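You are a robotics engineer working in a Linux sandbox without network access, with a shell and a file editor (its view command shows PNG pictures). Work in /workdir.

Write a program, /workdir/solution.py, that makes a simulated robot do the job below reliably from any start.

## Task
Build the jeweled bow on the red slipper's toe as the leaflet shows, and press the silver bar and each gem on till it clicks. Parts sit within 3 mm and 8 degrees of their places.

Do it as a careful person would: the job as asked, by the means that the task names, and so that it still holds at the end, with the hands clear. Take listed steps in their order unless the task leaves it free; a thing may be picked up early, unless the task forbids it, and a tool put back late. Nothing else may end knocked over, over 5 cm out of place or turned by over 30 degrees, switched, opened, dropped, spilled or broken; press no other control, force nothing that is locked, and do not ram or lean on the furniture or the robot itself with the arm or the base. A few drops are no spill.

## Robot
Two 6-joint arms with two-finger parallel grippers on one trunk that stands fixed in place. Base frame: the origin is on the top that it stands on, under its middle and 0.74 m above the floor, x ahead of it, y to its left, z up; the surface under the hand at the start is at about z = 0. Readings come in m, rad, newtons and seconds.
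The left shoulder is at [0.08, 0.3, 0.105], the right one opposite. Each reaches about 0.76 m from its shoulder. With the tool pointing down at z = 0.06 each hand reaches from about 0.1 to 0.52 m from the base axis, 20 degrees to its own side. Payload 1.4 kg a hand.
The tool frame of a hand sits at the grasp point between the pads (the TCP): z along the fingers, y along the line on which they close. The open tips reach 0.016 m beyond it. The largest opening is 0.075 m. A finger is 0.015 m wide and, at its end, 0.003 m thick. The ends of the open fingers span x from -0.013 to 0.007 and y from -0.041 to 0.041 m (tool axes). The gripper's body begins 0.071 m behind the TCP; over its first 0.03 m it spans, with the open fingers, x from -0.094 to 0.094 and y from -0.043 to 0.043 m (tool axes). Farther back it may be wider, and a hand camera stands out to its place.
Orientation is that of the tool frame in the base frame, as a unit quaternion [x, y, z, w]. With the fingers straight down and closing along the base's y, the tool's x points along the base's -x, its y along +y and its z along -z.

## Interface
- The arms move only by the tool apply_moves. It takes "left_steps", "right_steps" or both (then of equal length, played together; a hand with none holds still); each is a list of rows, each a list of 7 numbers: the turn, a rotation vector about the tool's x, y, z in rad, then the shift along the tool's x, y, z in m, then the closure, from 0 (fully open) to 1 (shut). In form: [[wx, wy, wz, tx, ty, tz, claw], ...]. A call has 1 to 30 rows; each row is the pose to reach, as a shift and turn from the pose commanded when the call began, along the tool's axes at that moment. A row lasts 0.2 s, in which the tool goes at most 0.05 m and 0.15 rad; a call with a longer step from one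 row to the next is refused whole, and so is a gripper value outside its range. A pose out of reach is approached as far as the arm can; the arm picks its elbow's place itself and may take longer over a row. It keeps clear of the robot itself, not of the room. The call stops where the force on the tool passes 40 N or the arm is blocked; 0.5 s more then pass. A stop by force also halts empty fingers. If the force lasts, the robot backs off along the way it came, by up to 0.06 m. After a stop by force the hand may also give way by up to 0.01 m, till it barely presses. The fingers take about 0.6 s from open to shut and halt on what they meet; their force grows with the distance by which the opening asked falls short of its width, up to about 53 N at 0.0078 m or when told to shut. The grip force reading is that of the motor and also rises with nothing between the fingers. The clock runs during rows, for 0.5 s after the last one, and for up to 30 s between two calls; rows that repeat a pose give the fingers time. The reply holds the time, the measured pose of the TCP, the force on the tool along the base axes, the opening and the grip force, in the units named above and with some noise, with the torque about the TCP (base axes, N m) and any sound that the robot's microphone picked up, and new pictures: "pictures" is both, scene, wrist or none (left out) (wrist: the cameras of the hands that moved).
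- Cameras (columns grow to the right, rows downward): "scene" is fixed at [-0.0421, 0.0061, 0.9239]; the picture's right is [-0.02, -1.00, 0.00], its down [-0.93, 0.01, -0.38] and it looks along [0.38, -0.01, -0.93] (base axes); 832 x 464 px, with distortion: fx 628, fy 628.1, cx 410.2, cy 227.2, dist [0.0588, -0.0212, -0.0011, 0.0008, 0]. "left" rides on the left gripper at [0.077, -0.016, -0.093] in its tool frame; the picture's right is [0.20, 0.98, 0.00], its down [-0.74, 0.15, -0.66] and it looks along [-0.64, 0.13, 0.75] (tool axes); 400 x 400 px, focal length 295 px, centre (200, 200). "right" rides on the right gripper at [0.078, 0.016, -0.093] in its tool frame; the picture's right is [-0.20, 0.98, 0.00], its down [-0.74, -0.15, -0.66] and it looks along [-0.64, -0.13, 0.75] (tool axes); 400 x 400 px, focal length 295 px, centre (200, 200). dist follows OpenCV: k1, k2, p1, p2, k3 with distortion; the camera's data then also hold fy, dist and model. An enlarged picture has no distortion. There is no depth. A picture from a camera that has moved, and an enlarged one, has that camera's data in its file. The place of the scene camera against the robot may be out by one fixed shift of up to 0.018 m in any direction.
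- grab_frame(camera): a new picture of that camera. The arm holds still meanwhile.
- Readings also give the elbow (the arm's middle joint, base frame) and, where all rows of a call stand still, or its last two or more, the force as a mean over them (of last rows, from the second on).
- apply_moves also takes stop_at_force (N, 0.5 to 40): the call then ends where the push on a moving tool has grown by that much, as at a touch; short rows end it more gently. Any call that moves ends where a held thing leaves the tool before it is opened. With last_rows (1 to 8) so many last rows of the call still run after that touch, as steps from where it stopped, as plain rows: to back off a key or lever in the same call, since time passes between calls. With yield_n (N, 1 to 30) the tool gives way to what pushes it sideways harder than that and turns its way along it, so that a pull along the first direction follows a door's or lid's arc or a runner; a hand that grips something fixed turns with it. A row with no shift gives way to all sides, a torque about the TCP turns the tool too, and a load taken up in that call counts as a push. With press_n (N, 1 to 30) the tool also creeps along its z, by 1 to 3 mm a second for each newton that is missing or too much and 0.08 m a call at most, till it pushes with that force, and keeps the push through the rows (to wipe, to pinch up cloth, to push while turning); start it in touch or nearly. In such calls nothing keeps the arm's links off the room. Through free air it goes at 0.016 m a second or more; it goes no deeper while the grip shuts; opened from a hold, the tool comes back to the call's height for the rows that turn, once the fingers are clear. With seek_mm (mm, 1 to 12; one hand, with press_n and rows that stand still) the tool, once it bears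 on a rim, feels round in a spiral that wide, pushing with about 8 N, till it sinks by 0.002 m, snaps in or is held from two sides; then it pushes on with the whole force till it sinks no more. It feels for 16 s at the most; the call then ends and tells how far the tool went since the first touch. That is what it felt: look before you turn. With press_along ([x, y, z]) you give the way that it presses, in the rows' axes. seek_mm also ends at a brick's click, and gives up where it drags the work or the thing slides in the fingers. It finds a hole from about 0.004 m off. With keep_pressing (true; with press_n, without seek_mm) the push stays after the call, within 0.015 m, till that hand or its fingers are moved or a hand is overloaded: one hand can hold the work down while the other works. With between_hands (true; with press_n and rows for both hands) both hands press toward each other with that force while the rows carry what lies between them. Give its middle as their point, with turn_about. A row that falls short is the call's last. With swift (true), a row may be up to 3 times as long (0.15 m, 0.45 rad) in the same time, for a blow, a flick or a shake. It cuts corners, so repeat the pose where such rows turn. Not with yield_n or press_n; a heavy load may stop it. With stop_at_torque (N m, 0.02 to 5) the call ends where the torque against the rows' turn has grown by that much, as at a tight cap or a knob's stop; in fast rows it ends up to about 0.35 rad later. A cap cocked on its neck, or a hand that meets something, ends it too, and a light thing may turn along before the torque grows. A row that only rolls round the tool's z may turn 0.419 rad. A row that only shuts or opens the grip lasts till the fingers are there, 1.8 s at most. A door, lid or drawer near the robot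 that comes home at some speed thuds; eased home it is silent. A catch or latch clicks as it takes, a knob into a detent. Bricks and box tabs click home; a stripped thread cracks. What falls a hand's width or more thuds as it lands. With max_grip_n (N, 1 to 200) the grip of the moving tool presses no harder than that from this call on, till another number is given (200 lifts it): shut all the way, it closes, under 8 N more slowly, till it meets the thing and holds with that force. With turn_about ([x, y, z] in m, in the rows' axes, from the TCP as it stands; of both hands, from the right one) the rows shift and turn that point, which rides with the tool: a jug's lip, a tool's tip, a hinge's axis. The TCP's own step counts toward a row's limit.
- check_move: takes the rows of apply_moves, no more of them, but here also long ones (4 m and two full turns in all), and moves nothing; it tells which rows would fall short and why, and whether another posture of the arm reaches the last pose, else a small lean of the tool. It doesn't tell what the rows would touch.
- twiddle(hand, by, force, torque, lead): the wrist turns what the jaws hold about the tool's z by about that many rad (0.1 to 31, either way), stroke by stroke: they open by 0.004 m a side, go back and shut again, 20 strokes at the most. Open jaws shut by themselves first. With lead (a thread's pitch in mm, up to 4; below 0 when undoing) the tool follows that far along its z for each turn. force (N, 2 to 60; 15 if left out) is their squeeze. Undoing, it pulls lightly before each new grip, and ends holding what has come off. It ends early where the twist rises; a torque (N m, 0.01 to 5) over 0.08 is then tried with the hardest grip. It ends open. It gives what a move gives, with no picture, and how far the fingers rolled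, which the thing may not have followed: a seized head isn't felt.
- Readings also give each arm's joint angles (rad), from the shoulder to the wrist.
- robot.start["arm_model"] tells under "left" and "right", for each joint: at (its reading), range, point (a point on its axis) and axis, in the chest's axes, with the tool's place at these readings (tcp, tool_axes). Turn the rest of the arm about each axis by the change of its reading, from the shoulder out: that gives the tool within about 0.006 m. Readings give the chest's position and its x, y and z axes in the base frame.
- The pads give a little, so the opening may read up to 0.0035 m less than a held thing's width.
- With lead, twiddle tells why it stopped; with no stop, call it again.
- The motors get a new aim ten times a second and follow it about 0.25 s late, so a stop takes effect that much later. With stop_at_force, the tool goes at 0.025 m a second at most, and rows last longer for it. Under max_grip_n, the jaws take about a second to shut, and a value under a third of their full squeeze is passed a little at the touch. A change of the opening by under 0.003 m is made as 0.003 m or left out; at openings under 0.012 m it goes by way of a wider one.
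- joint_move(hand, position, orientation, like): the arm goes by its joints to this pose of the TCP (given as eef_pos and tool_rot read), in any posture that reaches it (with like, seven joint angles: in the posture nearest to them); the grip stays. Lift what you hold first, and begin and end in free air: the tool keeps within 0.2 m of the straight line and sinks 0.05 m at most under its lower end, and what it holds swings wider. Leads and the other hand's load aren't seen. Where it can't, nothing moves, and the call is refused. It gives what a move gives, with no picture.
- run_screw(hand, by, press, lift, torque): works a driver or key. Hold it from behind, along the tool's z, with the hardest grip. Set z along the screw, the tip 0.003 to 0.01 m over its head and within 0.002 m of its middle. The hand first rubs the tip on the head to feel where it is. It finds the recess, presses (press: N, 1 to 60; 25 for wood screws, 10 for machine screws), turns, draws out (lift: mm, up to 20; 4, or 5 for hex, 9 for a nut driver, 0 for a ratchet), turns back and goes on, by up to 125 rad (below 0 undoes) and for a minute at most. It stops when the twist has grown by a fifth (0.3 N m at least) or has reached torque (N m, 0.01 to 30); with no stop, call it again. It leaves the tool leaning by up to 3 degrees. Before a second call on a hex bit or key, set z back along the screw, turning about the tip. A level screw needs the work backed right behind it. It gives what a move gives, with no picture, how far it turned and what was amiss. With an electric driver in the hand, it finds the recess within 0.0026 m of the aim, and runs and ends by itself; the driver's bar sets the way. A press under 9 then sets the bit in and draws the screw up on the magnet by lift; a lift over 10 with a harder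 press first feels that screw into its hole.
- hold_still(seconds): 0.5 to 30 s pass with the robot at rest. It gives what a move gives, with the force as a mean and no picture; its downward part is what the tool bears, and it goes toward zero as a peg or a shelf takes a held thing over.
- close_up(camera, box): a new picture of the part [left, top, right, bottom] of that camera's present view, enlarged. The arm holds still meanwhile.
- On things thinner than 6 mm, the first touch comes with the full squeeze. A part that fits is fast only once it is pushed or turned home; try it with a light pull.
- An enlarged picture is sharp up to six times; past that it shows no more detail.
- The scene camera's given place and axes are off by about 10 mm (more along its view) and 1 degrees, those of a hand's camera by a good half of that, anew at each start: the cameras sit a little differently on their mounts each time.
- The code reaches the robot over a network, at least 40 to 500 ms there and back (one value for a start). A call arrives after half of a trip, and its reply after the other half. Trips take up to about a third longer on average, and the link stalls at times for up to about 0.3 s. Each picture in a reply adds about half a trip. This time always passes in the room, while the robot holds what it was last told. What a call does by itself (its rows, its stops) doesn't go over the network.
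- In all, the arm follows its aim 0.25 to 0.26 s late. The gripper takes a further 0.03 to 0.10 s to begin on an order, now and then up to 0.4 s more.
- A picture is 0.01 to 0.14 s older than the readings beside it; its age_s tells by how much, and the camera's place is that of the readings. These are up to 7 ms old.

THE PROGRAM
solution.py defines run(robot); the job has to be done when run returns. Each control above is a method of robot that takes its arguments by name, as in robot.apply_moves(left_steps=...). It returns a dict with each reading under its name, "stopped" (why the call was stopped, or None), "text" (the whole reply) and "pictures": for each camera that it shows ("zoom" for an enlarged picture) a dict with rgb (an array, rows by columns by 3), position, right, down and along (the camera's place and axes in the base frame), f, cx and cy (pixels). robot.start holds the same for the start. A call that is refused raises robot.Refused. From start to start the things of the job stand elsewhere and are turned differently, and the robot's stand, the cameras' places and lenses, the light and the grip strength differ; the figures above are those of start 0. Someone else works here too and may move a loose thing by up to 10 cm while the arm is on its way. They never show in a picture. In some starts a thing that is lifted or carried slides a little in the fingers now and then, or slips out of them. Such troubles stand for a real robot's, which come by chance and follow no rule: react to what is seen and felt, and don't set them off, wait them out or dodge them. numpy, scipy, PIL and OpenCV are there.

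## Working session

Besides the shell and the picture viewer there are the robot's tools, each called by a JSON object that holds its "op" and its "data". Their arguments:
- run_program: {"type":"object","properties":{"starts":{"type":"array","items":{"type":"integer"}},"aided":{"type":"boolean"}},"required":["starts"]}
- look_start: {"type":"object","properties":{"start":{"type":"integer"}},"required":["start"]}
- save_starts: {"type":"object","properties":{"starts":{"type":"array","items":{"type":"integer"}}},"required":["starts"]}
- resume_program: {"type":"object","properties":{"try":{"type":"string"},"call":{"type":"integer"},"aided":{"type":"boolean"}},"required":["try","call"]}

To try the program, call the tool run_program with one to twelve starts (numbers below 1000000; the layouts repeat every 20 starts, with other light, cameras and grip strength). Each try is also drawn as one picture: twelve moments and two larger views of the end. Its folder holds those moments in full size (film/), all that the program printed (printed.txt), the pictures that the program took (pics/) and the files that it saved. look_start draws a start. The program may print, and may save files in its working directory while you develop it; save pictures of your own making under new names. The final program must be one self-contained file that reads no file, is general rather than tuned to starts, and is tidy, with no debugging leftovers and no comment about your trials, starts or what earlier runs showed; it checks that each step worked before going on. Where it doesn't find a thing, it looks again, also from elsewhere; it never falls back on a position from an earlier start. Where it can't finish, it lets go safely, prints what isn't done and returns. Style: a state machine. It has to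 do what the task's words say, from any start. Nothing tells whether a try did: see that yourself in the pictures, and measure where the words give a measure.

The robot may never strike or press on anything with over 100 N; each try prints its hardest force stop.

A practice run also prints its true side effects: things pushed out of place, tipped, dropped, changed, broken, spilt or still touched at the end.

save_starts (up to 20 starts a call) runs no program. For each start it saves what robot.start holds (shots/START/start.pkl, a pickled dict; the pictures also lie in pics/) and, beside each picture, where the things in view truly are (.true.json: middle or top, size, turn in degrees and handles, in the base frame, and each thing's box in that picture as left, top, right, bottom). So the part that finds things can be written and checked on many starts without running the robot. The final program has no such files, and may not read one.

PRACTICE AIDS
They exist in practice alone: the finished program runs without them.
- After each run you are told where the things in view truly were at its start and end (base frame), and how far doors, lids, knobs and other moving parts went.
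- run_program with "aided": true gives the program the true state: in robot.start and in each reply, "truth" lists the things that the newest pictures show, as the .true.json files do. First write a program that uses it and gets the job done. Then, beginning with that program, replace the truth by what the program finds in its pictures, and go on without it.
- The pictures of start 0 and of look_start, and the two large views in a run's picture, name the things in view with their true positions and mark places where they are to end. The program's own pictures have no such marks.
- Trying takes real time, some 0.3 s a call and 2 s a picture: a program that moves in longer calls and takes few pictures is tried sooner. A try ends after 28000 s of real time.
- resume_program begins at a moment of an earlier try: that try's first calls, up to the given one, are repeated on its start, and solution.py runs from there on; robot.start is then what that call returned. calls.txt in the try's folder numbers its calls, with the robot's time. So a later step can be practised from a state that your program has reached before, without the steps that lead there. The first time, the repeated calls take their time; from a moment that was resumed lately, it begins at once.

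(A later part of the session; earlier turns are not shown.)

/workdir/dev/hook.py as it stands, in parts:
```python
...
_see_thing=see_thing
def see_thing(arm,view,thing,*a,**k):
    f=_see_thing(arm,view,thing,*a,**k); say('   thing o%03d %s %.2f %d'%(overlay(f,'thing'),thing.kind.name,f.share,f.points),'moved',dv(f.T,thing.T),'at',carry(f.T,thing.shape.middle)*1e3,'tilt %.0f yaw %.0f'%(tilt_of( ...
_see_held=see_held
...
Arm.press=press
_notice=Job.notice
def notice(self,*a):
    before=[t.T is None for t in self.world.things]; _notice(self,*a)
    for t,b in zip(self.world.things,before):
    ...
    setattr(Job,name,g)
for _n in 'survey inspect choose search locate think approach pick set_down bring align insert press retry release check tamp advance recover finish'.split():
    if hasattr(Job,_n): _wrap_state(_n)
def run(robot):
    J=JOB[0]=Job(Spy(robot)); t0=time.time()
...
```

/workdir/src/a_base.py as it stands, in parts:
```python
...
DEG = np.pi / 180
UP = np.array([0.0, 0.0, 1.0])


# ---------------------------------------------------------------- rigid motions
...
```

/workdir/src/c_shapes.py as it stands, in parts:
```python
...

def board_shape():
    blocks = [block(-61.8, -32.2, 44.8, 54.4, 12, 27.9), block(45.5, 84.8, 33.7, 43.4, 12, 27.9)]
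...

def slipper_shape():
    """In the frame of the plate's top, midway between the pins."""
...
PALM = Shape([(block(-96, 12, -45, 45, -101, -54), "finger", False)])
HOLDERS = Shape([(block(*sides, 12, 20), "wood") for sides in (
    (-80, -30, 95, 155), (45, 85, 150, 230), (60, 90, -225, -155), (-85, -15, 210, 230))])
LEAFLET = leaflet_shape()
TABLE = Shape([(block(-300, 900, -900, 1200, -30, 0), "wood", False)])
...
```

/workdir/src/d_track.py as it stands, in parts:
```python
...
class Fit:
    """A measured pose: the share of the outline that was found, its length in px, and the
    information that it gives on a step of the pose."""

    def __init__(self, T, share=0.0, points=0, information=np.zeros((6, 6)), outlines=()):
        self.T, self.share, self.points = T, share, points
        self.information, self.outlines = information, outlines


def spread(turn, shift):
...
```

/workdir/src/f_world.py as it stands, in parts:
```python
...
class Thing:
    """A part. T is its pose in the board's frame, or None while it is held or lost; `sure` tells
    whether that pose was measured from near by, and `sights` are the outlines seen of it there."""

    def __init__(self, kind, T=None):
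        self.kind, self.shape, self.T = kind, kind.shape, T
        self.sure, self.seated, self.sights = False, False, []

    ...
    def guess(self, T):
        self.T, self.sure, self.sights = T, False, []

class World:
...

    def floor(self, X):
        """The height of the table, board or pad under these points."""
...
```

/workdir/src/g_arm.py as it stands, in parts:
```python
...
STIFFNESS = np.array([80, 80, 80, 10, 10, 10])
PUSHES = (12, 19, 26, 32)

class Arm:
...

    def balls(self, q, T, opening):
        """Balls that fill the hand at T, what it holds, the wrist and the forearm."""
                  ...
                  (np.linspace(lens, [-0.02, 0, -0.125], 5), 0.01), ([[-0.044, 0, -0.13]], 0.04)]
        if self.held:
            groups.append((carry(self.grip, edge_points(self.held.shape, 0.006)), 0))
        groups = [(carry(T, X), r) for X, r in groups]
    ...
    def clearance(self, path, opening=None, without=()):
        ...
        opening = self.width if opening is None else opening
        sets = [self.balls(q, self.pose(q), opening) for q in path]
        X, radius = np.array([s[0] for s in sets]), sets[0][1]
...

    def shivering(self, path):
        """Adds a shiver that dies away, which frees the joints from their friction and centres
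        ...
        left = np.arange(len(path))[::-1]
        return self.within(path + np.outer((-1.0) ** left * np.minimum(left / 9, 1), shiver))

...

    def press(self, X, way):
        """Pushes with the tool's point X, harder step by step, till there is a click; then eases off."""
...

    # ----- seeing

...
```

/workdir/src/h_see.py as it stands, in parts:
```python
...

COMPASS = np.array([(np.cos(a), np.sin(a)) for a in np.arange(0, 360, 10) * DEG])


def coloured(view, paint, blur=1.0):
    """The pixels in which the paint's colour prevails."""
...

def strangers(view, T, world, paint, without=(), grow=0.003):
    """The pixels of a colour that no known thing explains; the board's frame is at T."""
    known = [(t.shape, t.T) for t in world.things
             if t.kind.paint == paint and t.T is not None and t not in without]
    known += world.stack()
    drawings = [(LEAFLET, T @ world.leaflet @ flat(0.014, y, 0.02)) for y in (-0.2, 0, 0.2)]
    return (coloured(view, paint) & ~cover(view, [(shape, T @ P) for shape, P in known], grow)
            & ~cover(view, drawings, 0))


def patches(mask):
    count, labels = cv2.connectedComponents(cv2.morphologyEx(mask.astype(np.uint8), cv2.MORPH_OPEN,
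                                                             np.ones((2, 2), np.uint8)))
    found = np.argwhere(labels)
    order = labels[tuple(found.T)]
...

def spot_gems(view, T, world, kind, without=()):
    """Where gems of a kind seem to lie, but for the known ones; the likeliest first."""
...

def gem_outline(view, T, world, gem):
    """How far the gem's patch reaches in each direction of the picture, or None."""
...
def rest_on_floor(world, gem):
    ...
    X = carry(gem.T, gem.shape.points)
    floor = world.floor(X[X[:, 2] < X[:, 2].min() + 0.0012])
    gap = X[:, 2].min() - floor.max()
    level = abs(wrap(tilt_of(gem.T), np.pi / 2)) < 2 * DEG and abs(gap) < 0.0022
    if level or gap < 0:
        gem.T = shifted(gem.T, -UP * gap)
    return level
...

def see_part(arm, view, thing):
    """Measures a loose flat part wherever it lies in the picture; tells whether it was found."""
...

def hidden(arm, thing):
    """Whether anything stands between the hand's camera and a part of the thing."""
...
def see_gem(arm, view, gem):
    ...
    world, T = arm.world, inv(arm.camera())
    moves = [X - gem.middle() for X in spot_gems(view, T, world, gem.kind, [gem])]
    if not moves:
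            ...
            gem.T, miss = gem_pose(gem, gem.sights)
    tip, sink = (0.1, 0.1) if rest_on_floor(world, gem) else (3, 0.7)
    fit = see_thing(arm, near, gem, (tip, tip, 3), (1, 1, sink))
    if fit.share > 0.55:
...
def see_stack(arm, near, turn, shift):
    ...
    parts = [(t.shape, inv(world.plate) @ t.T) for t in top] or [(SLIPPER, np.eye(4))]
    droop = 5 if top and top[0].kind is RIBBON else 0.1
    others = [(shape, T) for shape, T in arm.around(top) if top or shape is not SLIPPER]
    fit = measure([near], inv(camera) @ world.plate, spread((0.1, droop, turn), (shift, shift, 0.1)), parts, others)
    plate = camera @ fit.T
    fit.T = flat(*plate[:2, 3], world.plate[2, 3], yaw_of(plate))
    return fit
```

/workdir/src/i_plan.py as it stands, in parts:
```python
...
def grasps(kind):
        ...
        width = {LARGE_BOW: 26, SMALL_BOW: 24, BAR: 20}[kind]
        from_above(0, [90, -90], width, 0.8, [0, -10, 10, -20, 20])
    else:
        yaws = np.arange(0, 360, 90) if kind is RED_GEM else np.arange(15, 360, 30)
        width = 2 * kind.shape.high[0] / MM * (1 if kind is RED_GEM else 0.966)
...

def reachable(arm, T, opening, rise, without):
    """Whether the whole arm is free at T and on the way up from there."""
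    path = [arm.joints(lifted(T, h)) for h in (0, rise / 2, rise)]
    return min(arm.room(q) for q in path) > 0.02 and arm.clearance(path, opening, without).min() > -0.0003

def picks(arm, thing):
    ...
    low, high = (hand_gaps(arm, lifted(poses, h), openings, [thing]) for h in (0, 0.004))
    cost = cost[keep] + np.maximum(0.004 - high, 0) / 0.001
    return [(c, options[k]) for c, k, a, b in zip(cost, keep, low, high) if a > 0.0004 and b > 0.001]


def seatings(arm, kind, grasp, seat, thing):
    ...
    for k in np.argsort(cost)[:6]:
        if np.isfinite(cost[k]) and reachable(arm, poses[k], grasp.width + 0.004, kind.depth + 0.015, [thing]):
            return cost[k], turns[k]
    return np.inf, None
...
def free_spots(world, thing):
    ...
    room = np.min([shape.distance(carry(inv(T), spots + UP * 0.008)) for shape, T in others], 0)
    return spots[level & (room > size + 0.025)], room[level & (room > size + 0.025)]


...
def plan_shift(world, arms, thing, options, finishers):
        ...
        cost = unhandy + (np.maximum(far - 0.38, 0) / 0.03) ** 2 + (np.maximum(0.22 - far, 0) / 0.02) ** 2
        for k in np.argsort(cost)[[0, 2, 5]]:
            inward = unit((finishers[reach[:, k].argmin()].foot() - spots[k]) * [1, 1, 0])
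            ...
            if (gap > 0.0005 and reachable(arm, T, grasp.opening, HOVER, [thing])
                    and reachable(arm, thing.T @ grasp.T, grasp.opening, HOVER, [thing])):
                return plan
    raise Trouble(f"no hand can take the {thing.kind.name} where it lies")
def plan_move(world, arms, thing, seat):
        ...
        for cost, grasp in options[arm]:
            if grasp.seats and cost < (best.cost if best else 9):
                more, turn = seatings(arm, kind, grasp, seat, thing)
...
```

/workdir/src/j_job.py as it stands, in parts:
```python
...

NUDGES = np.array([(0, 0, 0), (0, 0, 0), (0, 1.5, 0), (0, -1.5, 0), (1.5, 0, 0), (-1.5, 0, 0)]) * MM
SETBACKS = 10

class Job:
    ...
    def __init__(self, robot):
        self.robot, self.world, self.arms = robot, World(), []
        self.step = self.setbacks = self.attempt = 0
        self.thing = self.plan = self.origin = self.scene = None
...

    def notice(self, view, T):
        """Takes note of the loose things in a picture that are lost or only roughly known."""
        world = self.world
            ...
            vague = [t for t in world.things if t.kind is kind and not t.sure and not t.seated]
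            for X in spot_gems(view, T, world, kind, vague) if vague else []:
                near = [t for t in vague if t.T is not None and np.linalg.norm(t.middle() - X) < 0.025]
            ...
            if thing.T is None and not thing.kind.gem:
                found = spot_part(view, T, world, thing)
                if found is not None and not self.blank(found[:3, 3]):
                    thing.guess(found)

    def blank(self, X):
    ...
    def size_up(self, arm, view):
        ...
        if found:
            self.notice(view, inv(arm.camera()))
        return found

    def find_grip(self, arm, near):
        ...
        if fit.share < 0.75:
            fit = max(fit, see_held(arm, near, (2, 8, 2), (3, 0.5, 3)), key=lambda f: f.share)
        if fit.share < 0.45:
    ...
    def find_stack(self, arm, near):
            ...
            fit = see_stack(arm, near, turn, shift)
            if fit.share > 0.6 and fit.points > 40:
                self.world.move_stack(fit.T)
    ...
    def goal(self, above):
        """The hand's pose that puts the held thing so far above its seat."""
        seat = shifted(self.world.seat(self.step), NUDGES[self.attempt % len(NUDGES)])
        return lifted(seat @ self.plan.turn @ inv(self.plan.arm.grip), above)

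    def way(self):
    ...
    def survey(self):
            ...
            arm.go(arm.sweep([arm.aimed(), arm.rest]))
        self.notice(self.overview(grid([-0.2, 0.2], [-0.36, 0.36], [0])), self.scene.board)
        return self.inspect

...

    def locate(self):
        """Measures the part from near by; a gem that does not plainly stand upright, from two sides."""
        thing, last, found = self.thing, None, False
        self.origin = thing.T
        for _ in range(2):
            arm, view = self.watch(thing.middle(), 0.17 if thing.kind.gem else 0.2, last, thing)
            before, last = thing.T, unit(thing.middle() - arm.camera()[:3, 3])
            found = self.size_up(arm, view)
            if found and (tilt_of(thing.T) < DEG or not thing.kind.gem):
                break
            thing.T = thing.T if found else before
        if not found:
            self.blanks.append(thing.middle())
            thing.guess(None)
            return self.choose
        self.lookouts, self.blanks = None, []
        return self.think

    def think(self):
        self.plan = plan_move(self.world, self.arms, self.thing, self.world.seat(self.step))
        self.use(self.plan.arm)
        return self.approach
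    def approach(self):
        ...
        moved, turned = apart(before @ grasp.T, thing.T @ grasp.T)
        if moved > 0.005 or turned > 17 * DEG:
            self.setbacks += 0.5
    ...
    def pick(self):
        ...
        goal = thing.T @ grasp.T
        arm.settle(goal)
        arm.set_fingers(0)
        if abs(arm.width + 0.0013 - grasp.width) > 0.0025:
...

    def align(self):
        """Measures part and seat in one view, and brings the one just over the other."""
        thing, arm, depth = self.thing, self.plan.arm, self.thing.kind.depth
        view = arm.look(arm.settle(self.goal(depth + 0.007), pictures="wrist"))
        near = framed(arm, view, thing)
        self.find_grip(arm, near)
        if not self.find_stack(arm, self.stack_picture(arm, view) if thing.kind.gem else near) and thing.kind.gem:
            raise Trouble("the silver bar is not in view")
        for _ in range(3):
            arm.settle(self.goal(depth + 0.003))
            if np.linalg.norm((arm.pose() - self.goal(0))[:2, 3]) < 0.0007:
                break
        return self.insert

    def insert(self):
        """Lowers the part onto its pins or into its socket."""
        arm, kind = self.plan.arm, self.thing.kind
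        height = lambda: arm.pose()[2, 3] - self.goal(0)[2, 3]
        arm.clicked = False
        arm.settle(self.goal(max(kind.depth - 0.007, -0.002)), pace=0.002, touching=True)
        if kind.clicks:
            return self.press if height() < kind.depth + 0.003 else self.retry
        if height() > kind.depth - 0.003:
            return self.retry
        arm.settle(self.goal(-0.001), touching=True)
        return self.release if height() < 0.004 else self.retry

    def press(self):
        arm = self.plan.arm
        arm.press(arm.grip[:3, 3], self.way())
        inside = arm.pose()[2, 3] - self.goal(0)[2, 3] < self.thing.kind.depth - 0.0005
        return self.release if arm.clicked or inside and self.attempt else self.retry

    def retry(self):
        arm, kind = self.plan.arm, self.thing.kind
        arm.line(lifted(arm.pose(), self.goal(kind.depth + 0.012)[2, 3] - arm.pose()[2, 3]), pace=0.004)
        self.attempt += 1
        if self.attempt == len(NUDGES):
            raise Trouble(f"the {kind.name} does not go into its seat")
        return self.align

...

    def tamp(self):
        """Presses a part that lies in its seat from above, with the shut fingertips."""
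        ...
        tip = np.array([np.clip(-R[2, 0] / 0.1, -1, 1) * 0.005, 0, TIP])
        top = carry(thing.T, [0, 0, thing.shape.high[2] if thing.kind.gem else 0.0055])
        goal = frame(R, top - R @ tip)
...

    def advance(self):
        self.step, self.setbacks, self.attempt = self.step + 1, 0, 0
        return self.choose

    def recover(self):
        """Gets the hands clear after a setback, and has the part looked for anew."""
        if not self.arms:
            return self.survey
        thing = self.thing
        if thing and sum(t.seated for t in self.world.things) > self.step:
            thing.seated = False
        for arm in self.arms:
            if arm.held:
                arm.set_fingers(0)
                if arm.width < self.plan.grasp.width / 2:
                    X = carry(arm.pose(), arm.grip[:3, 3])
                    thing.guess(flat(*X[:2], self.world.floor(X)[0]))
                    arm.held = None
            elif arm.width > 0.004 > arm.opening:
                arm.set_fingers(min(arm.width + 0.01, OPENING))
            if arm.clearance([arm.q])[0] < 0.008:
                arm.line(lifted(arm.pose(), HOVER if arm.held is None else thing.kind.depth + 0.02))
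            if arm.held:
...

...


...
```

View /workdir/v.png

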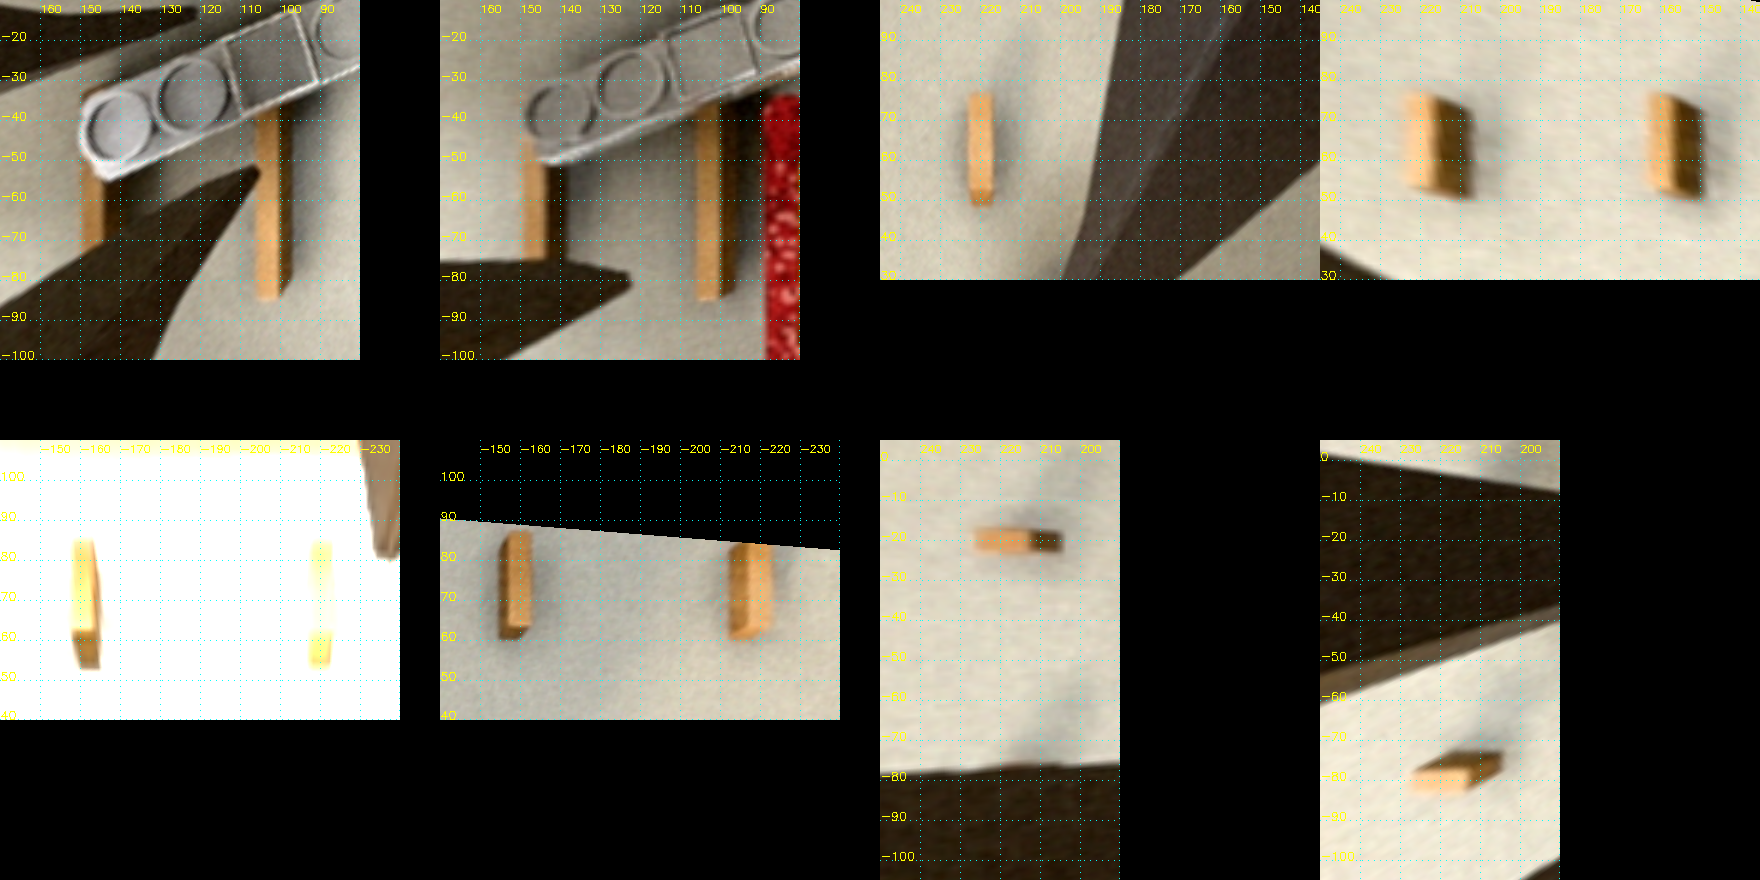

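```bash
cd /workdir && cat > dev/ed.py <<'E'
def sub(p,a,b,cnt=1):
    p='/workdir/'+p; s=open(p).read(); assert a in s,(p,a); open(p,'w').write(s.replace(a,b,cnt))
def cut(p,a,b,new):
    p='/workdir/'+p; s=open(p).read(); i=s.index(a); j=s.index(b,i) if b else len(s); open(p,'w').write(s[:i]+new+s[j:])
E
python3 - <<'E'
exec(open('/workdir/dev/ed.py').read())
p='src/c_shapes.py'
cut(p,'def board_shape','def slipper_shape','''def holder_pieces():
    """The blocks around the slipper and the rails on which the flat parts lie."""
    blocks = [block(-61.8, -32.2, 44.8, 54.4, 12, 27.9), block(45.5, 84.8, 33.7, 43.4, 12, 27.9)]
    rails = [block(x0, x1, y - 3, y + 3, 12, 20) for x0, x1, y in (
        (-85, -33, 103), (-85, -33, 147), (53, 77, 160), (53, 77, 220), (63, 87, -160), (63, 87, -220))]
    rails += [block(x - 3, x + 3, 213, 227, 12, 20) for x in (-20, -80)]
    return [(b, "wood") for b in blocks + [mirrored(b) for b in blocks]] + [(r, "wood", False) for r in rails]


def board_shape():
    return Shape([(block(-119.75, 119.75, -279.75, 279.75, 11.2, 11.6), "board"),
                  (block(-119.75, 119.75, -279.75, 279.75, 0, 11.2), "wood", False),
                  (block(-104.7, 4.7, -254.7, -95.3, 14.7, 14.9), "pad"),
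                  (block(-104.5, 4.5, -254.5, -95.5, 11.6, 14.7), "board", False)] + holder_pieces())


''')
cut(p,'HOLDERS = ','LEAFLET = ','HOLDERS = Shape(holder_pieces())\n')

p='src/f_world.py'
sub(p,'''whether that pose was measured from near by, and `sights` are the outlines seen of it there."""''','''whether that pose was measured from near by, `level` whether it lies flat on what bears it, and
    `sights` are the outlines seen of it there."""''')
sub(p,'self.sure, self.seated, self.sights = False, False, []','self.sure, self.level, self.seated, self.sights = False, True, False, []')
cut(p,'    def floor(self',None,'''    def floor(self, X, scene=None):
        """The height of the table, the board or else of these things at these points."""
        eye = np.array([0, 0, 50.0])
        rays = np.atleast_2d(X) * [1, 1, 0] - eye
        return 50 * (1 - cast([(shape, shifted(T, -eye)) for shape, T in scene or self.fixed()], rays)[0])

    def support(self, thing):
        """The height at which a flat part would lie if it were level, and whether it would stay so."""
        X = grid(*[np.arange(-0.06, 0.061, 0.002)] * 2, [0.0048])
        X = carry(thing.T, X[thing.shape.distance(X) < 0])
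        heights = self.floor(X, self.scene([thing]))
        reach = (X[heights > heights.max() - 0.0005] - X.mean(0))[:, :2] @ COMPASS.T
        return heights.max(), reach.max(0).min() > 0.002
''')
sub('src/h_see.py','''COMPASS = np.array([(np.cos(a), np.sin(a)) for a in np.arange(0, 360, 10) * DEG])


''','')
sub('src/a_base.py','UP = np.array([0.0, 0.0, 1.0])\n','UP = np.array([0.0, 0.0, 1.0])\nCOMPASS = np.array([(np.cos(a), np.sin(a)) for a in np.arange(0, 360, 10) * DEG])\n')

p='src/g_arm.py'
sub(p,'PUSHES = (12, 19, 26, 32)','TOUCH = 3.5\nPUSHES = (12, 19, 26, 33)')
sub(p,'def balls(self, q, T, opening):','def balls(self, q, T, opening, without=()):')
sub(p,'        if self.held:\n            groups','        if self.held and self.held not in without:\n            groups')
sub(p,'sets = [self.balls(q, self.pose(q), opening) for q in path]','sets = [self.balls(q, self.pose(q), opening, without) for q in path]')
sub(p,'def shivering(self, path):','def shivering(self, path, fade=9):')
sub(p,'np.minimum(left / 9, 1)','np.minimum(left / fade, 1)')
cut(p,'    def press(self','    # ----- seeing','''    def feel(self, T, X, radius):
        """Circles once about the pose T while the tool's point X bears down lightly."""
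        turn = np.linspace(0, 2 * np.pi, int(radius / 0.00025) + 7)
        rise = np.minimum(np.arange(1, len(turn) + 1) / 3, 1)
        path = [self.bearing(self.reach(shifted(T, [radius * np.cos(a), radius * np.sin(a), 0])), X, -TOUCH * s * UP)
                for a, s in zip(turn, rise)]
        self.go(self.shivering(path + path[-1:] * 2, 3))
        self.slack = np.zeros(6)

    def press(self, X, way):
        """Pushes with the tool's point X, harder step by step, till there is a click; then eases off."""
        touch = self.q
        for force in PUSHES:
            if self.clicked:
                break
            a, b = self.aimed(), self.bearing(self.q, X, force * way)
            if self.play(list(self.shivering([a + (b - a) * min(k / 4, 1) for k in range(1, 8)])))["stopped"]:
                break
        self.go(self.sweep([self.aimed(), touch], 0.7))

''')

p='src/h_see.py'
cut(p,'def strangers','def patches','''def strangers(view, T, world, paint, without=(), grow=0.003):
    """The pixels of a colour that no known thing explains; the board's frame is at T."""
    explained = cover(view, [(SLIPPER, T @ world.plate)] * (paint == "red"), grow)
    for thing in sorted(world.things, key=lambda t: t.seated):
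        if thing.T is not None and thing not in without:
            if thing.kind.paint == paint:
                explained |= cover(view, [(thing.shape, T @ thing.T)], grow)
            elif thing.seated:
                explained &= ~cover(view, [(thing.shape, T @ thing.T)], 0) | cover(view, [], 0)
    drawings = [(LEAFLET, T @ world.leaflet @ flat(0.014, y, 0.02)) for y in (-0.2, 0, 0.2)]
    return coloured(view, paint) & ~explained & ~cover(view, drawings, 0)


''')
sub(p,''' 0) | cover(view, [], 0)''',''' 0)''')
cut(p,'def spot_gems','def gem_outline','''def spot_gems(view, T, world, kind, without=(), on_stack=False):
    """Where gems of a kind seem to lie, but for the known ones; the likeliest first."""
    ground = [(shape, T @ P) for shape, P in world.fixed() + world.stack()]
    found = []
    for uv in patches(strangers(view, T, world, kind.paint, without)):
        ray = view.rays(uv.mean(0))
        depth = cast(ground, ray[None])[0][0]
        down = -(ray @ T[:3, 2])
        if np.isfinite(depth) and down > 0.05:
            depth -= 0.006 / down
            X = carry(inv(T), ray * depth)
            size = len(uv) * (depth / view.f) ** 2 / (kind.shape.high[0] * 0.026)
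            if 0.25 < size < 3 and abs(X[0]) < 0.32 and abs(X[1]) < 0.5 and (on_stack or X[2] < 0.03):
                found.append((abs(np.log(size)) + (X[2] > 0.03), X))
    return [X for _, X in sorted(found, key=lambda item: item[0])]


def spot_parts(view, T, world, thing, hand=()):
    """Level poses in which a flat part fits what no known thing explains; the likeliest first."""
    xs, ys, near = (np.arange(-r, r + MM, 2 * MM) for r in (0.26, 0.44, 0.074))
    spots = grid(xs, ys, [0.02]).reshape(len(xs), len(ys), 3)
    X = carry(T, spots)
    uv = view.project(X)
    from_above = lambda image: sample(image.astype(np.float32), uv)
    clear = view.holds(uv, 2) & (X[..., 2] > 0.05) & (X[..., 2] < view.f * 2 * MM)
    if thing.kind is BAR:
        known = cover(view, [(shape, T @ P) for shape, P in world.scene([thing])[2:]] + list(hand), 0.004)
        features = from_above(view.features(0.7))
        plain = cv2.medianBlur(np.uint8(np.clip(features[..., 3] - 4, 0, 2.8) * 90), 31) / 90 + 4
        edges = np.hypot(*np.gradient(features[..., 3])) / 0.08 + np.abs(features[..., 3] - plain) / 0.5
        sign = np.minimum(edges, 1) * (np.ptp(features[..., :3], axis=2) < 0.1) * (from_above(known) == 0)
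    else:
        sign = from_above(strangers(view, T, world, thing.kind.paint, [thing]))
    yaws, scores = np.arange(0, 360 / thing.kind.turns, 5) * DEG, []
    for yaw in yaws:
        gap = thing.shape.distance(grid(near, near, [0.0048]) @ rot(UP * yaw)).reshape(len(near), -1)
        inside, around = gap < 0.001, (gap > 0.004) & (gap < 0.01)
        scores.append(cv2.filter2D(np.float32(sign * clear), -1, inside / inside.sum() - around / around.sum()))
    score, yaw, found = np.max(scores, 0), yaws[np.argmax(scores, 0)], []
    while len(found) < 3 and score.max() > 0.3:
        best = np.unravel_index(score.argmax(), score.shape)
        found.append(frame(rot(UP * yaw[best]), spots[best] - UP * 0.004))
        score[np.linalg.norm(spots - spots[best], axis=2) < 0.04] = 0
    return found


''')
sub(p,'''    floor = world.floor(X[X[:, 2] < X[:, 2].min() + 0.0012])
''','''    floor = world.floor(X[X[:, 2] < X[:, 2].min() + 0.0012], world.scene([gem]))
''')
sub(p,'''    if level or gap < 0:
''','''    if level or -0.003 < gap < 0:
''')
cut(p,'def see_part','def hidden','''def hunt_part(arm, view, thing):
    """The pose, at any tilt, in which a flat part matches the picture best."""
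    fits = []
    for T in [thing.T] + spot_parts(view, inv(arm.camera()), arm.world, thing, arm.hand()):
        middle = frame(None, thing.shape.middle)
        for tilt in np.array([(0, 0, 0), (22, 0, 0), (-22, 0, 0), (0, 22, 0), (0, -22, 0)]) * DEG:
            thing.T = T @ middle @ frame(rot(tilt), UP * 0.01 * tilt.any()) @ inv(middle)
            fits.append(see_thing(arm, view, thing, (9, 9, 7), 6))
            if fits[-1].merit > 0.8:
                return fits[-1]
    return max(fits, key=lambda fit: fit.merit)


def see_part(arm, view, thing):
    """Measures a loose flat part wherever it lies in the picture; tells whether it was found."""
    near, tip = framed(arm, view, thing), 0.1 if thing.level else 1.5
    fit = see_thing(arm, near, thing, (tip, tip, 2), (2, 2, tip))
    if fit.merit < 0.6 or not (thing.sure or thing.level):
        before, thing.T = thing.T, hunt_part(arm, view, thing).T
        near = near if apart(before, thing.T)[0] < 0.008 else framed(arm, view, thing)
        free = see_thing(arm, near, thing, 4, 2)
        if free.merit > fit.merit:
            fit, thing.level = free, False
    thing.T = fit.T
    height, steady = arm.world.support(thing)
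    if not thing.level and steady and tilt_of(fit.T) < 12 * DEG:
        thing.T = flat(*fit.T[:2, 3], height, yaw_of(fit.T))
        level = see_thing(arm, near, thing, (0.1, 0.1, 2), (3, 3, 0.1))
        thing.level = level.merit > fit.merit - 0.08
        fit = level if thing.level else fit
    thing.T, thing.level = fit.T, thing.level and steady
    return fit.merit > 0.45


''')
sub(p,'spot_gems(view, T, world, gem.kind, [gem])]','spot_gems(view, T, world, gem.kind, [gem], True)]')
sub(p,'''    tip, sink = (0.1, 0.1) if rest_on_floor(world, gem) else (3, 0.7)
''','''    gem.level = rest_on_floor(world, gem)
    tip, sink = (0.1, 0.1) if gem.level else (3, 0.7)
''')
sub(p,'''    droop = 5 if top and top[0].kind is RIBBON else 0.1
    others = [(shape, T) for shape, T in arm.around(top) if top or shape is not SLIPPER]
    fit = measure([near], inv(camera) @ world.plate, spread((0.1, droop, turn), (shift, shift, 0.1)), parts, others)
    plate = camera @ fit.T
    fit.T = flat(*plate[:2, 3], world.plate[2, 3], yaw_of(plate))
''','''    others = [(shape, T) for shape, T in arm.around(top) if top or shape is not SLIPPER]
    droop, edge = 7 * any(t.kind is RIBBON for t in top), frame(None, (-0.0108, 0, 0))
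    T = inv(camera) @ world.plate @ edge @ step([0, -droop * DEG, 0, 0, 0, 0]) @ inv(edge)
    fit = measure([near], T, about(edge[:3, 3], (0.1, 0.1 + droop / 2, turn), (shift, shift, 0.1)), parts, others)
    plate = camera @ fit.T
    fit.T = flat(*carry(plate, UP * 0.0025)[:2], world.plate[2, 3], yaw_of(plate))
''')
sub('src/d_track.py','''        self.information, self.outlines = information, outlines
''','''        self.information, self.outlines = information, outlines
        self.merit = share - 12 / max(points, 1)
''')
sub('src/d_track.py','''the share of the outline that was found, its length in px, and the
    information that it gives on a step of the pose."""''','''the share of the outline and the number of its points that were found, and
    the information that they give on a step of the pose."""''')

p='src/i_plan.py'
sub(p,'''        from_above(0, [90, -90], width, 0.8, [0, -10, 10, -20, 20])
''','''        from_above(0, [90, -90], width, 0.8, [0, -10, 10, -20, 20])
        from_above(0, [90, -90], width, 2.3, [0, -10, 10, -30, 30], cost=4)
''')
sub(p,'''def reachable(arm, T, opening, rise, without):
    """Whether the whole arm is free at T and on the way up from there."""''','''def reachable(arm, T, opening, rise, without):
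    """Whether the whole arm is free, or at most grazes something, at T and on the way up from there."""''')
sub(p,'.min() > -0.0003','.min() > -0.002')
sub(p,'''    cost = cost[keep] + np.maximum(0.004 - high, 0) / 0.001
    return [(c, options[k]) for c, k, a, b in zip(cost, keep, low, high) if a > 0.0004 and b > 0.001]
''','''    cost = cost[keep] + np.maximum(0.004 - high, 0) / 0.001 + (low < 0.0004) * (12 - low / 0.0001)
    return [(c, options[k]) for c, k, gap in zip(cost, keep, np.minimum(low, high)) if gap > -0.002]
''')
sub(p,'''        if np.isfinite(cost[k]) and reachable(arm, poses[k], grasp.width + 0.004, kind.depth + 0.015, [thing]):
''','''        if np.isfinite(cost[k]) and reachable(arm, poses[k], grasp.width + 0.008, kind.depth + 0.015, [thing]) \\
                and hand_gaps(arm, poses[k:k + 1], [grasp.width + 0.004], [thing])[0] > 0:
''')
sub(p,'''                    and reachable(arm, thing.T @ grasp.T, grasp.opening, HOVER, [thing])):
                return plan''','''                    and (arm.held or reachable(arm, thing.T @ grasp.T, grasp.opening, HOVER, [thing]))):
                return plan''')
sub(p,'''            if grasp.seats and cost <''','''            if grasp.seats and thing.level and cost <''')
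sub(p,'''    return spots[level & (room > size + 0.025)], room[level & (room > size + 0.025)]
''','''    good = level & (room > min(size + 0.025, 0.064))
    return spots[good], room[good]
''')
sub(p,"        for k in np.argsort(cost)[[0, 2, 5]]:","        for k in np.argsort(cost)[:7:3]:")

p='src/j_job.py'
sub(p,'''NUDGES = np.array([(0, 0, 0), (0, 0, 0), (0, 1.5, 0), (0, -1.5, 0), (1.5, 0, 0), (-1.5, 0, 0)]) * MM
SETBACKS = 10''','''RINGS = (0.0007, 0.0015, 0.0023, 0.0031)
ATTEMPTS = 3
SETBACKS = 10''')
sub(p,'self.step = self.setbacks = self.attempt = 0','self.step = self.setbacks = self.attempt = self.ring = 0')
sub(p,'''    def notice(self, view, T):
        """Takes note of the loose things in a picture that are lost or only roughly known."""''','''    def notice(self, view, T, hand=(), searching=False):
        """Takes note of the loose things in a picture that are lost or only roughly known."""''')
sub(p,'spot_gems(view, T, world, kind, vague) if vague','spot_gems(view, T, world, kind, vague, searching) if vague')
sub(p,'''                found = spot_part(view, T, world, thing)
                if found is not None and not self.blank(found[:3, 3]):
                    thing.guess(found)
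''','''                found = [P for P in spot_parts(view, T, world, thing, hand) if not self.blank(P[:3, 3])]
                thing.guess(found[0] if found else None)
''')
sub('src/f_world.py','self.T, self.sure, self.sights = T, False, []','self.T, self.sure, self.level, self.sights = T, False, False, []')
sub(p,'''            self.notice(view, inv(arm.camera()))
        return found''','''            self.notice(view, inv(arm.camera()), arm.hand())
        return found''')
sub(p,'''[0])), self.scene.board)
        elif''','''[0])), self.scene.board, searching=True)
        elif''')
sub(p,'''                self.notice(view, inv(arm.camera()))
        else''','''                self.notice(view, inv(arm.camera()), arm.hand(), searching=True)
        else''')
sub(p,'see_held(arm, near, (2, 8, 2), (3, 0.5, 3))','see_held(arm, near, (3, 8, 2), (3, 0.5, 3))')
sub(p,'if fit.share > 0.6 and fit.points > 40:','if fit.merit > 0.5:')
sub(p,'''        seat = shifted(self.world.seat(self.step), NUDGES[self.attempt % len(NUDGES)])
        return lifted(seat @ self.plan.turn @ inv(self.plan.arm.grip), above)
''','''        return lifted(self.world.seat(self.step) @ self.plan.turn @ inv(self.plan.arm.grip), above)

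    def offset(self):
        """Where the held thing is, from its seat."""
        return (self.plan.arm.pose() @ self.plan.arm.grip - self.world.seat(self.step))[:3, 3]
''')
cut(p,'    def locate(self','    def think','''    def locate(self):
        """Measures the part from near by; if it does not plainly stand level, from two sides."""
        thing, last, found = self.thing, None, False
        self.origin = thing.T
        for _ in range(2):
            arm, view = self.watch(thing.middle(), 0.17 if thing.kind.gem else 0.2, last, thing)
            before, last = thing.T, unit(thing.middle() - arm.camera()[:3, 3])
            if not self.size_up(arm, view):
                thing.T = before
            elif thing.level and tilt_of(thing.T) < DEG:
                found = True
                break
            found |= thing.sure
        if not found:
            self.blanks.append(thing.middle())
            thing.guess(None)
            return self.choose
        self.lookouts, self.blanks, thing.sure = None, [], True
        return self.think

''')
sub(p,'''        if moved > 0.005 or turned > 17 * DEG:''','''        if moved > 0.005 or turned > 17 * DEG or self.plan.rest is None and not thing.level:''')
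sub(p,'''        arm.settle(goal)
        arm.set_fingers(0)''','''        arm.settle(goal, touching=True)
        arm.set_fingers(0)''')
cut(p,'    def align(self','    def tamp','''    def align(self):
        """Measures part and seat in one view, and brings the one just over the other."""
        thing, arm, kind = self.thing, self.plan.arm, self.thing.kind
        view = arm.look(arm.settle(self.goal(kind.depth + 0.007), pictures="wrist"))
        near = framed(arm, view, thing)
        self.find_grip(arm, near)
        if kind.gem and not self.find_stack(arm, self.stack_picture(arm, view)):
            raise Trouble("the silver bar is not in view")
        if kind is BAR:
            self.find_stack(arm, near)
        for _ in range(2):
            arm.settle(self.goal(kind.depth + 0.002))
            if np.linalg.norm(self.offset()[:2]) < 0.001:
                break
        self.ring, arm.clicked = 0, False
        return self.insert

    def insert(self):
        """Feels for the pins or the socket with a light touch, in ever wider rings."""
        arm, kind = self.plan.arm, self.thing.kind
        arm.feel(self.goal(kind.depth), arm.grip[:3, 3], RINGS[self.ring])
        self.ring += 1
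        sunk, last = kind.depth - self.offset()[2], self.ring == len(RINGS)
        if kind.clicks and (kind.gem or last or sunk > 0.0012) and sunk > -0.003:
            return self.press
        if not kind.clicks and sunk > 0.002:
            return self.lower
        return self.retry if last or sunk < -0.003 else self.insert

    def lower(self):
        """Slides the part down the pins."""
        self.world.move_stack(shifted(self.world.plate, self.offset() * [0.6, 0.6, 0]))
        self.plan.arm.settle(self.goal(-0.001), touching=True)
        return self.release if self.offset()[2] < 0.004 else self.retry

    def press(self):
        arm, kind = self.plan.arm, self.thing.kind
        arm.press(arm.grip[:3, 3], self.way())
        if arm.clicked:
            return self.release
        if self.ring < len(RINGS) - kind.gem:
            return self.insert
        return self.release if kind.gem and self.attempt and self.offset()[2] < kind.depth else self.retry

    def retry(self):
        arm, kind = self.plan.arm, self.thing.kind
        arm.line(lifted(arm.pose(), kind.depth + 0.012 - self.offset()[2]), pace=0.004)
        self.attempt += 1
        if self.attempt == ATTEMPTS:
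            raise Trouble(f"the {kind.name} does not go into its seat")
        return self.align

    def release(self):
        thing, arm = self.thing, self.plan.arm
        arm.set_fingers(self.plan.grasp.width + 0.008)
        thing.T, arm.held = self.world.seat(self.step) @ self.plan.turn, None
        arm.line(self.goal(thing.kind.depth + 0.022))
        return self.advance if arm.clicked else self.check

    def check(self):
        """Looks whether a part that was let go without a click lies in its seat."""
        thing, arm, seat = self.thing, self.plan.arm, self.thing.T
        view = arm.look(arm.settle(self.goal(thing.kind.depth + 0.025), opening=0.06, pictures="wrist"))
        near = self.stack_picture(arm, view)
        if thing.kind.clicks:
            thing.T = lifted(seat, 0.001)
            self.find_stack(arm, near)
            fit = see_thing(arm, near, thing, 2, (1, 1, 0.5))
            if fit.merit > 0.4 and np.linalg.norm((fit.T - self.world.seat(self.step))[:2, 3]) < 0.002:
                return self.tamp
        else:
            thing.seated = True
            thing.seated = self.find_stack(arm, near)
            if thing.seated:
                return self.advance
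        thing.guess(lifted(seat, thing.kind.depth / 2))
        raise Trouble(f"the {thing.kind.name} does not lie in its seat")

''')
sub(p,'''        top = carry(thing.T, [0, 0, thing''','''        top = carry(self.world.seat(self.step), [0, 0, thing''')
cut(p,'    def advance','def run(robot)','''    def advance(self):
        self.thing.T, self.thing.seated = self.world.seat(self.step) @ self.plan.turn, True
        self.step, self.setbacks, self.thing = self.step + 1, 0, None
        return self.choose

    def recover(self):
        """Gets the hands clear after a setback, and has the part put down or looked for anew."""
        if not self.arms:
            return self.survey
        thing, world = self.thing, self.world
        for arm in self.arms:
            if arm.held:
                arm.set_fingers(0)
            if arm.held and arm.width < self.plan.grasp.width / 2:
                T = arm.pose() @ arm.grip
                thing.guess(flat(*T[:2, 3], world.floor(T[:3, 3], world.scene())[0], yaw_of(T)))
                arm.held = None
                if self.plan.rest is None and np.linalg.norm(self.offset()[:2]) < 0.004:
                    thing.T, arm.clicked = world.seat(self.step) @ self.plan.turn, False
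                    arm.line(self.goal(thing.kind.depth + 0.022))
                    return self.check
            elif not arm.held and arm.width > 0.004 > arm.opening:
                arm.set_fingers(min(arm.width + 0.01, OPENING))
            if arm.clearance([arm.q])[0] < 0.008:
                arm.line(lifted(arm.pose(), HOVER))
            if arm.held:
                self.plan = plan_shift(world, [arm], thing, {arm: [(0, self.plan.grasp)]}, [arm])
                return self.set_down
        if thing:
            thing.sure = False
        return self.choose

    def finish(self):
        """Puts down anything still held and draws the hands back."""
        for arm in self.arms:
            if arm.held:
                self.plan.rest = self.origin
                self.set_down()
            arm.park()


''')
sub('dev/hook.py',"insert press retry","insert lower press retry")
sub('dev/hook.py',"_notice=Job.notice\ndef notice(self,*a):\n    before=[t.T is None for t in self.world.things]; _notice(self,*a)","_feel=Arm.feel\ndef feel(self,T,X,r):\n    _feel(self,T,X,r); say('   feel #%d r %.1f'%(NCALL[0],r*1e3),dv(self.pose(),T),'F',self.force)\nArm.feel=feel\n_notice=Job.notice\ndef notice(self,*a,**k):\n    before=[t.T is None for t in self.world.things]; _notice(self,*a,**k)")
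sub('dev/hook.py',"""def see_thing(arm,view,thing,*a,**k):
    f=_see_thing(arm,view,thing,*a,**k); say(""","""_hunt_part=hunt_part; HUNT=[0]
def hunt_part(*a):
    HUNT[0]=1; t=time.process_time(); f=_hunt_part(*a); HUNT[0]=0; say('   hunt %.2f %d'%(f.share,f.points),vec(f.T),'%.1fs'%(time.process_time()-t)); return f
def see_thing(arm,view,thing,*a,**k):
    f=_see_thing(arm,view,thing,*a,**k)
    if HUNT[0]: return f
    say(""")
E
cat > dev/t11.py <<'E'
# offline test of part finding on logged pictures
exec(open('/workdir/dev/ml.py').read())
import time
class FakeArm:
    def __init__(s,m,w,side='left'):
        s.cam=m['cams'][side]; s.world=w; s.h=[(sh,T) for (sh,T),n in zip(m['others'],m['onames']) if n in('F0','F1','PALM')]; s.held=None; s.v=m['views'][0]
    def camera(s): return s.cam
    def hand(s): return s.h
    def around(s,without=()): return [(sh,inv(s.cam)@P) for sh,P in s.world.scene(without)]+s.h
    def close_up(s,view,X,margin): return view
def world_of(m):
    w=World(); w.plate=m['plate']; w.leaflet=m['leaflet']
    for t,(T,sure,seated) in zip(w.things,m['things']): t.T,t.sure,t.seated=T,sure,seated
    return w
if __name__=='__main__':
    M=load_meas('runs/015_start9'); ims=[]
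    for n in (38,41,44,46,58,61,64):
        m=M[n]; w=world_of(m); a=FakeArm(m,w); th=w.things[3]; th.guess(th.T); t=time.time()
        print(n,[(P[:2,3]*1e3).round().tolist()+[round(yaw_of(P)/DEG)] for P in spot_parts(a.v,inv(a.cam),w,th,a.h)],end=' ')
        ok=see_part(a,a.v,th); f=see_thing(a,a.v,th,.1,.1)
        print(ok,th.level,'%.2f %d'%(f.share,f.points),th.middle()*1e3,'rot',rotvec(flat(0,0,0,-yaw_of(th.T))[:3,:3]@th.T[:3,:3])/DEG,'yaw %.0f'%(yaw_of(th.T)/DEG),'%.1fs'%(time.time()-t)); ims.append(draw(a.v,f.outlines,1))
    sheet(ims,4)
E
python3 dev/t11.py; python3 dev/t8.py 0 3 2>&1 | tail -22
```

```text
38 [[10.0, 58.0, 80], [-16.0, 90.0, 0], [-46.0, 118.0, 85]] True False 0.88 130 [-22.43  95.97  24.13] rot [  8.73 -14.58   1.12] yaw 21 4.0s
41 [[-16.0, 96.0, 0], [14.0, 66.0, 90], [-48.0, 122.0, 95]] True False 0.90 129 [-25.9   96.06  29.88] rot [-2.09 14.78  0.27] yaw 21 2.0s
44 [[12.0, 58.0, 80], [-28.0, 64.0, 80], [-54.0, 124.0, 130]] True False 0.91 153 [-24.65 100.04  23.22] rot [ 4.66 13.52 -0.55] yaw 24 1.0s
46 [[-30.0, 114.0, 25], [-34.0, 72.0, 55], [-46.0, 152.0, 20]] True False 0.98 183 [-25.23 100.64  19.61] rot [ 8.04 17.83 -1.26] yaw 25 1.0s
58 [[-258.0, -22.0, 0], [-20.0, 128.0, 175]] False False 0.49 70 [-57.3    0.54  87.13] rot [ 0.67  1.59 -0.01] yaw -0 2.3s
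61 [] True False 0.82 93 [-58.48  -1.22  85.53] rot [ 2.37  4.34 -0.09] yaw 1 1.4s
64 [[-258.0, 76.0, 0], [-260.0, 116.0, 0], [-84.0, 130.0, 85]] True False 0.71 99 [-57.33   0.83  85.64] rot [ 0.31 14.87 -0.04] yaw -0 2.6s
layout 0 [0.36, 0.01]
  ribbon     ( -65  125 t  0) vLR | l c0.6 lean0 0.0s
  large bow  (  65  190 t  0) vLR | l c0.7 lean10 0.1s
  small bow  (  75 -190 t  0) vLR | r c0.7 lean10 0.1s
  silver bar ( -50  220 t  0) vL- | l c0.7 lean10 0.1s
  red gem    (   1  -71 t  0) v-R | l c0.7 lean10 0.2s
  green gem  (-135 -282 t  0) v-R | r c0.7 lean10 0.3s
  green gem  ( -93 -169 t  0) vLR | r c0.7 lean10 1.0s
  blue gem   ( 117 -262 t  0) vLR | r c0.7 lean10 0.5s
  blue gem   ( 111   65 t  0) vLR | l c0.7 lean10 0.3s
layout 3 [0.26, 0.31]
  ribbon     ( -65  125 t  0) vL- | l c0.0 lean0 0.0s
  large bow  (  65  190 t  0) vL- | l c0.3 lean0 0.0s
  small bow  (  75 -190 t  0) vLR | l c0.3 lean0 0.0s
  silver bar ( -50  220 t  0) vL- | l c0.3 lean0 0.0s
  red gem    ( -18 -121 t  0) vLR | l c0.0 lean0 0.1s
  green gem  ( -48 -241 t  0) vLR | l c0.4 lean0 0.5s
  green gem  (-167 -183 t  0) vLR | l c0.6 lean0 0.4s
  blue gem   (  40 -293 t  0) vLR | l c0.2 lean0 0.3s
  blue gem   ( 109   71 t  0) vL- | l c0.5 lean0 0.3s
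```

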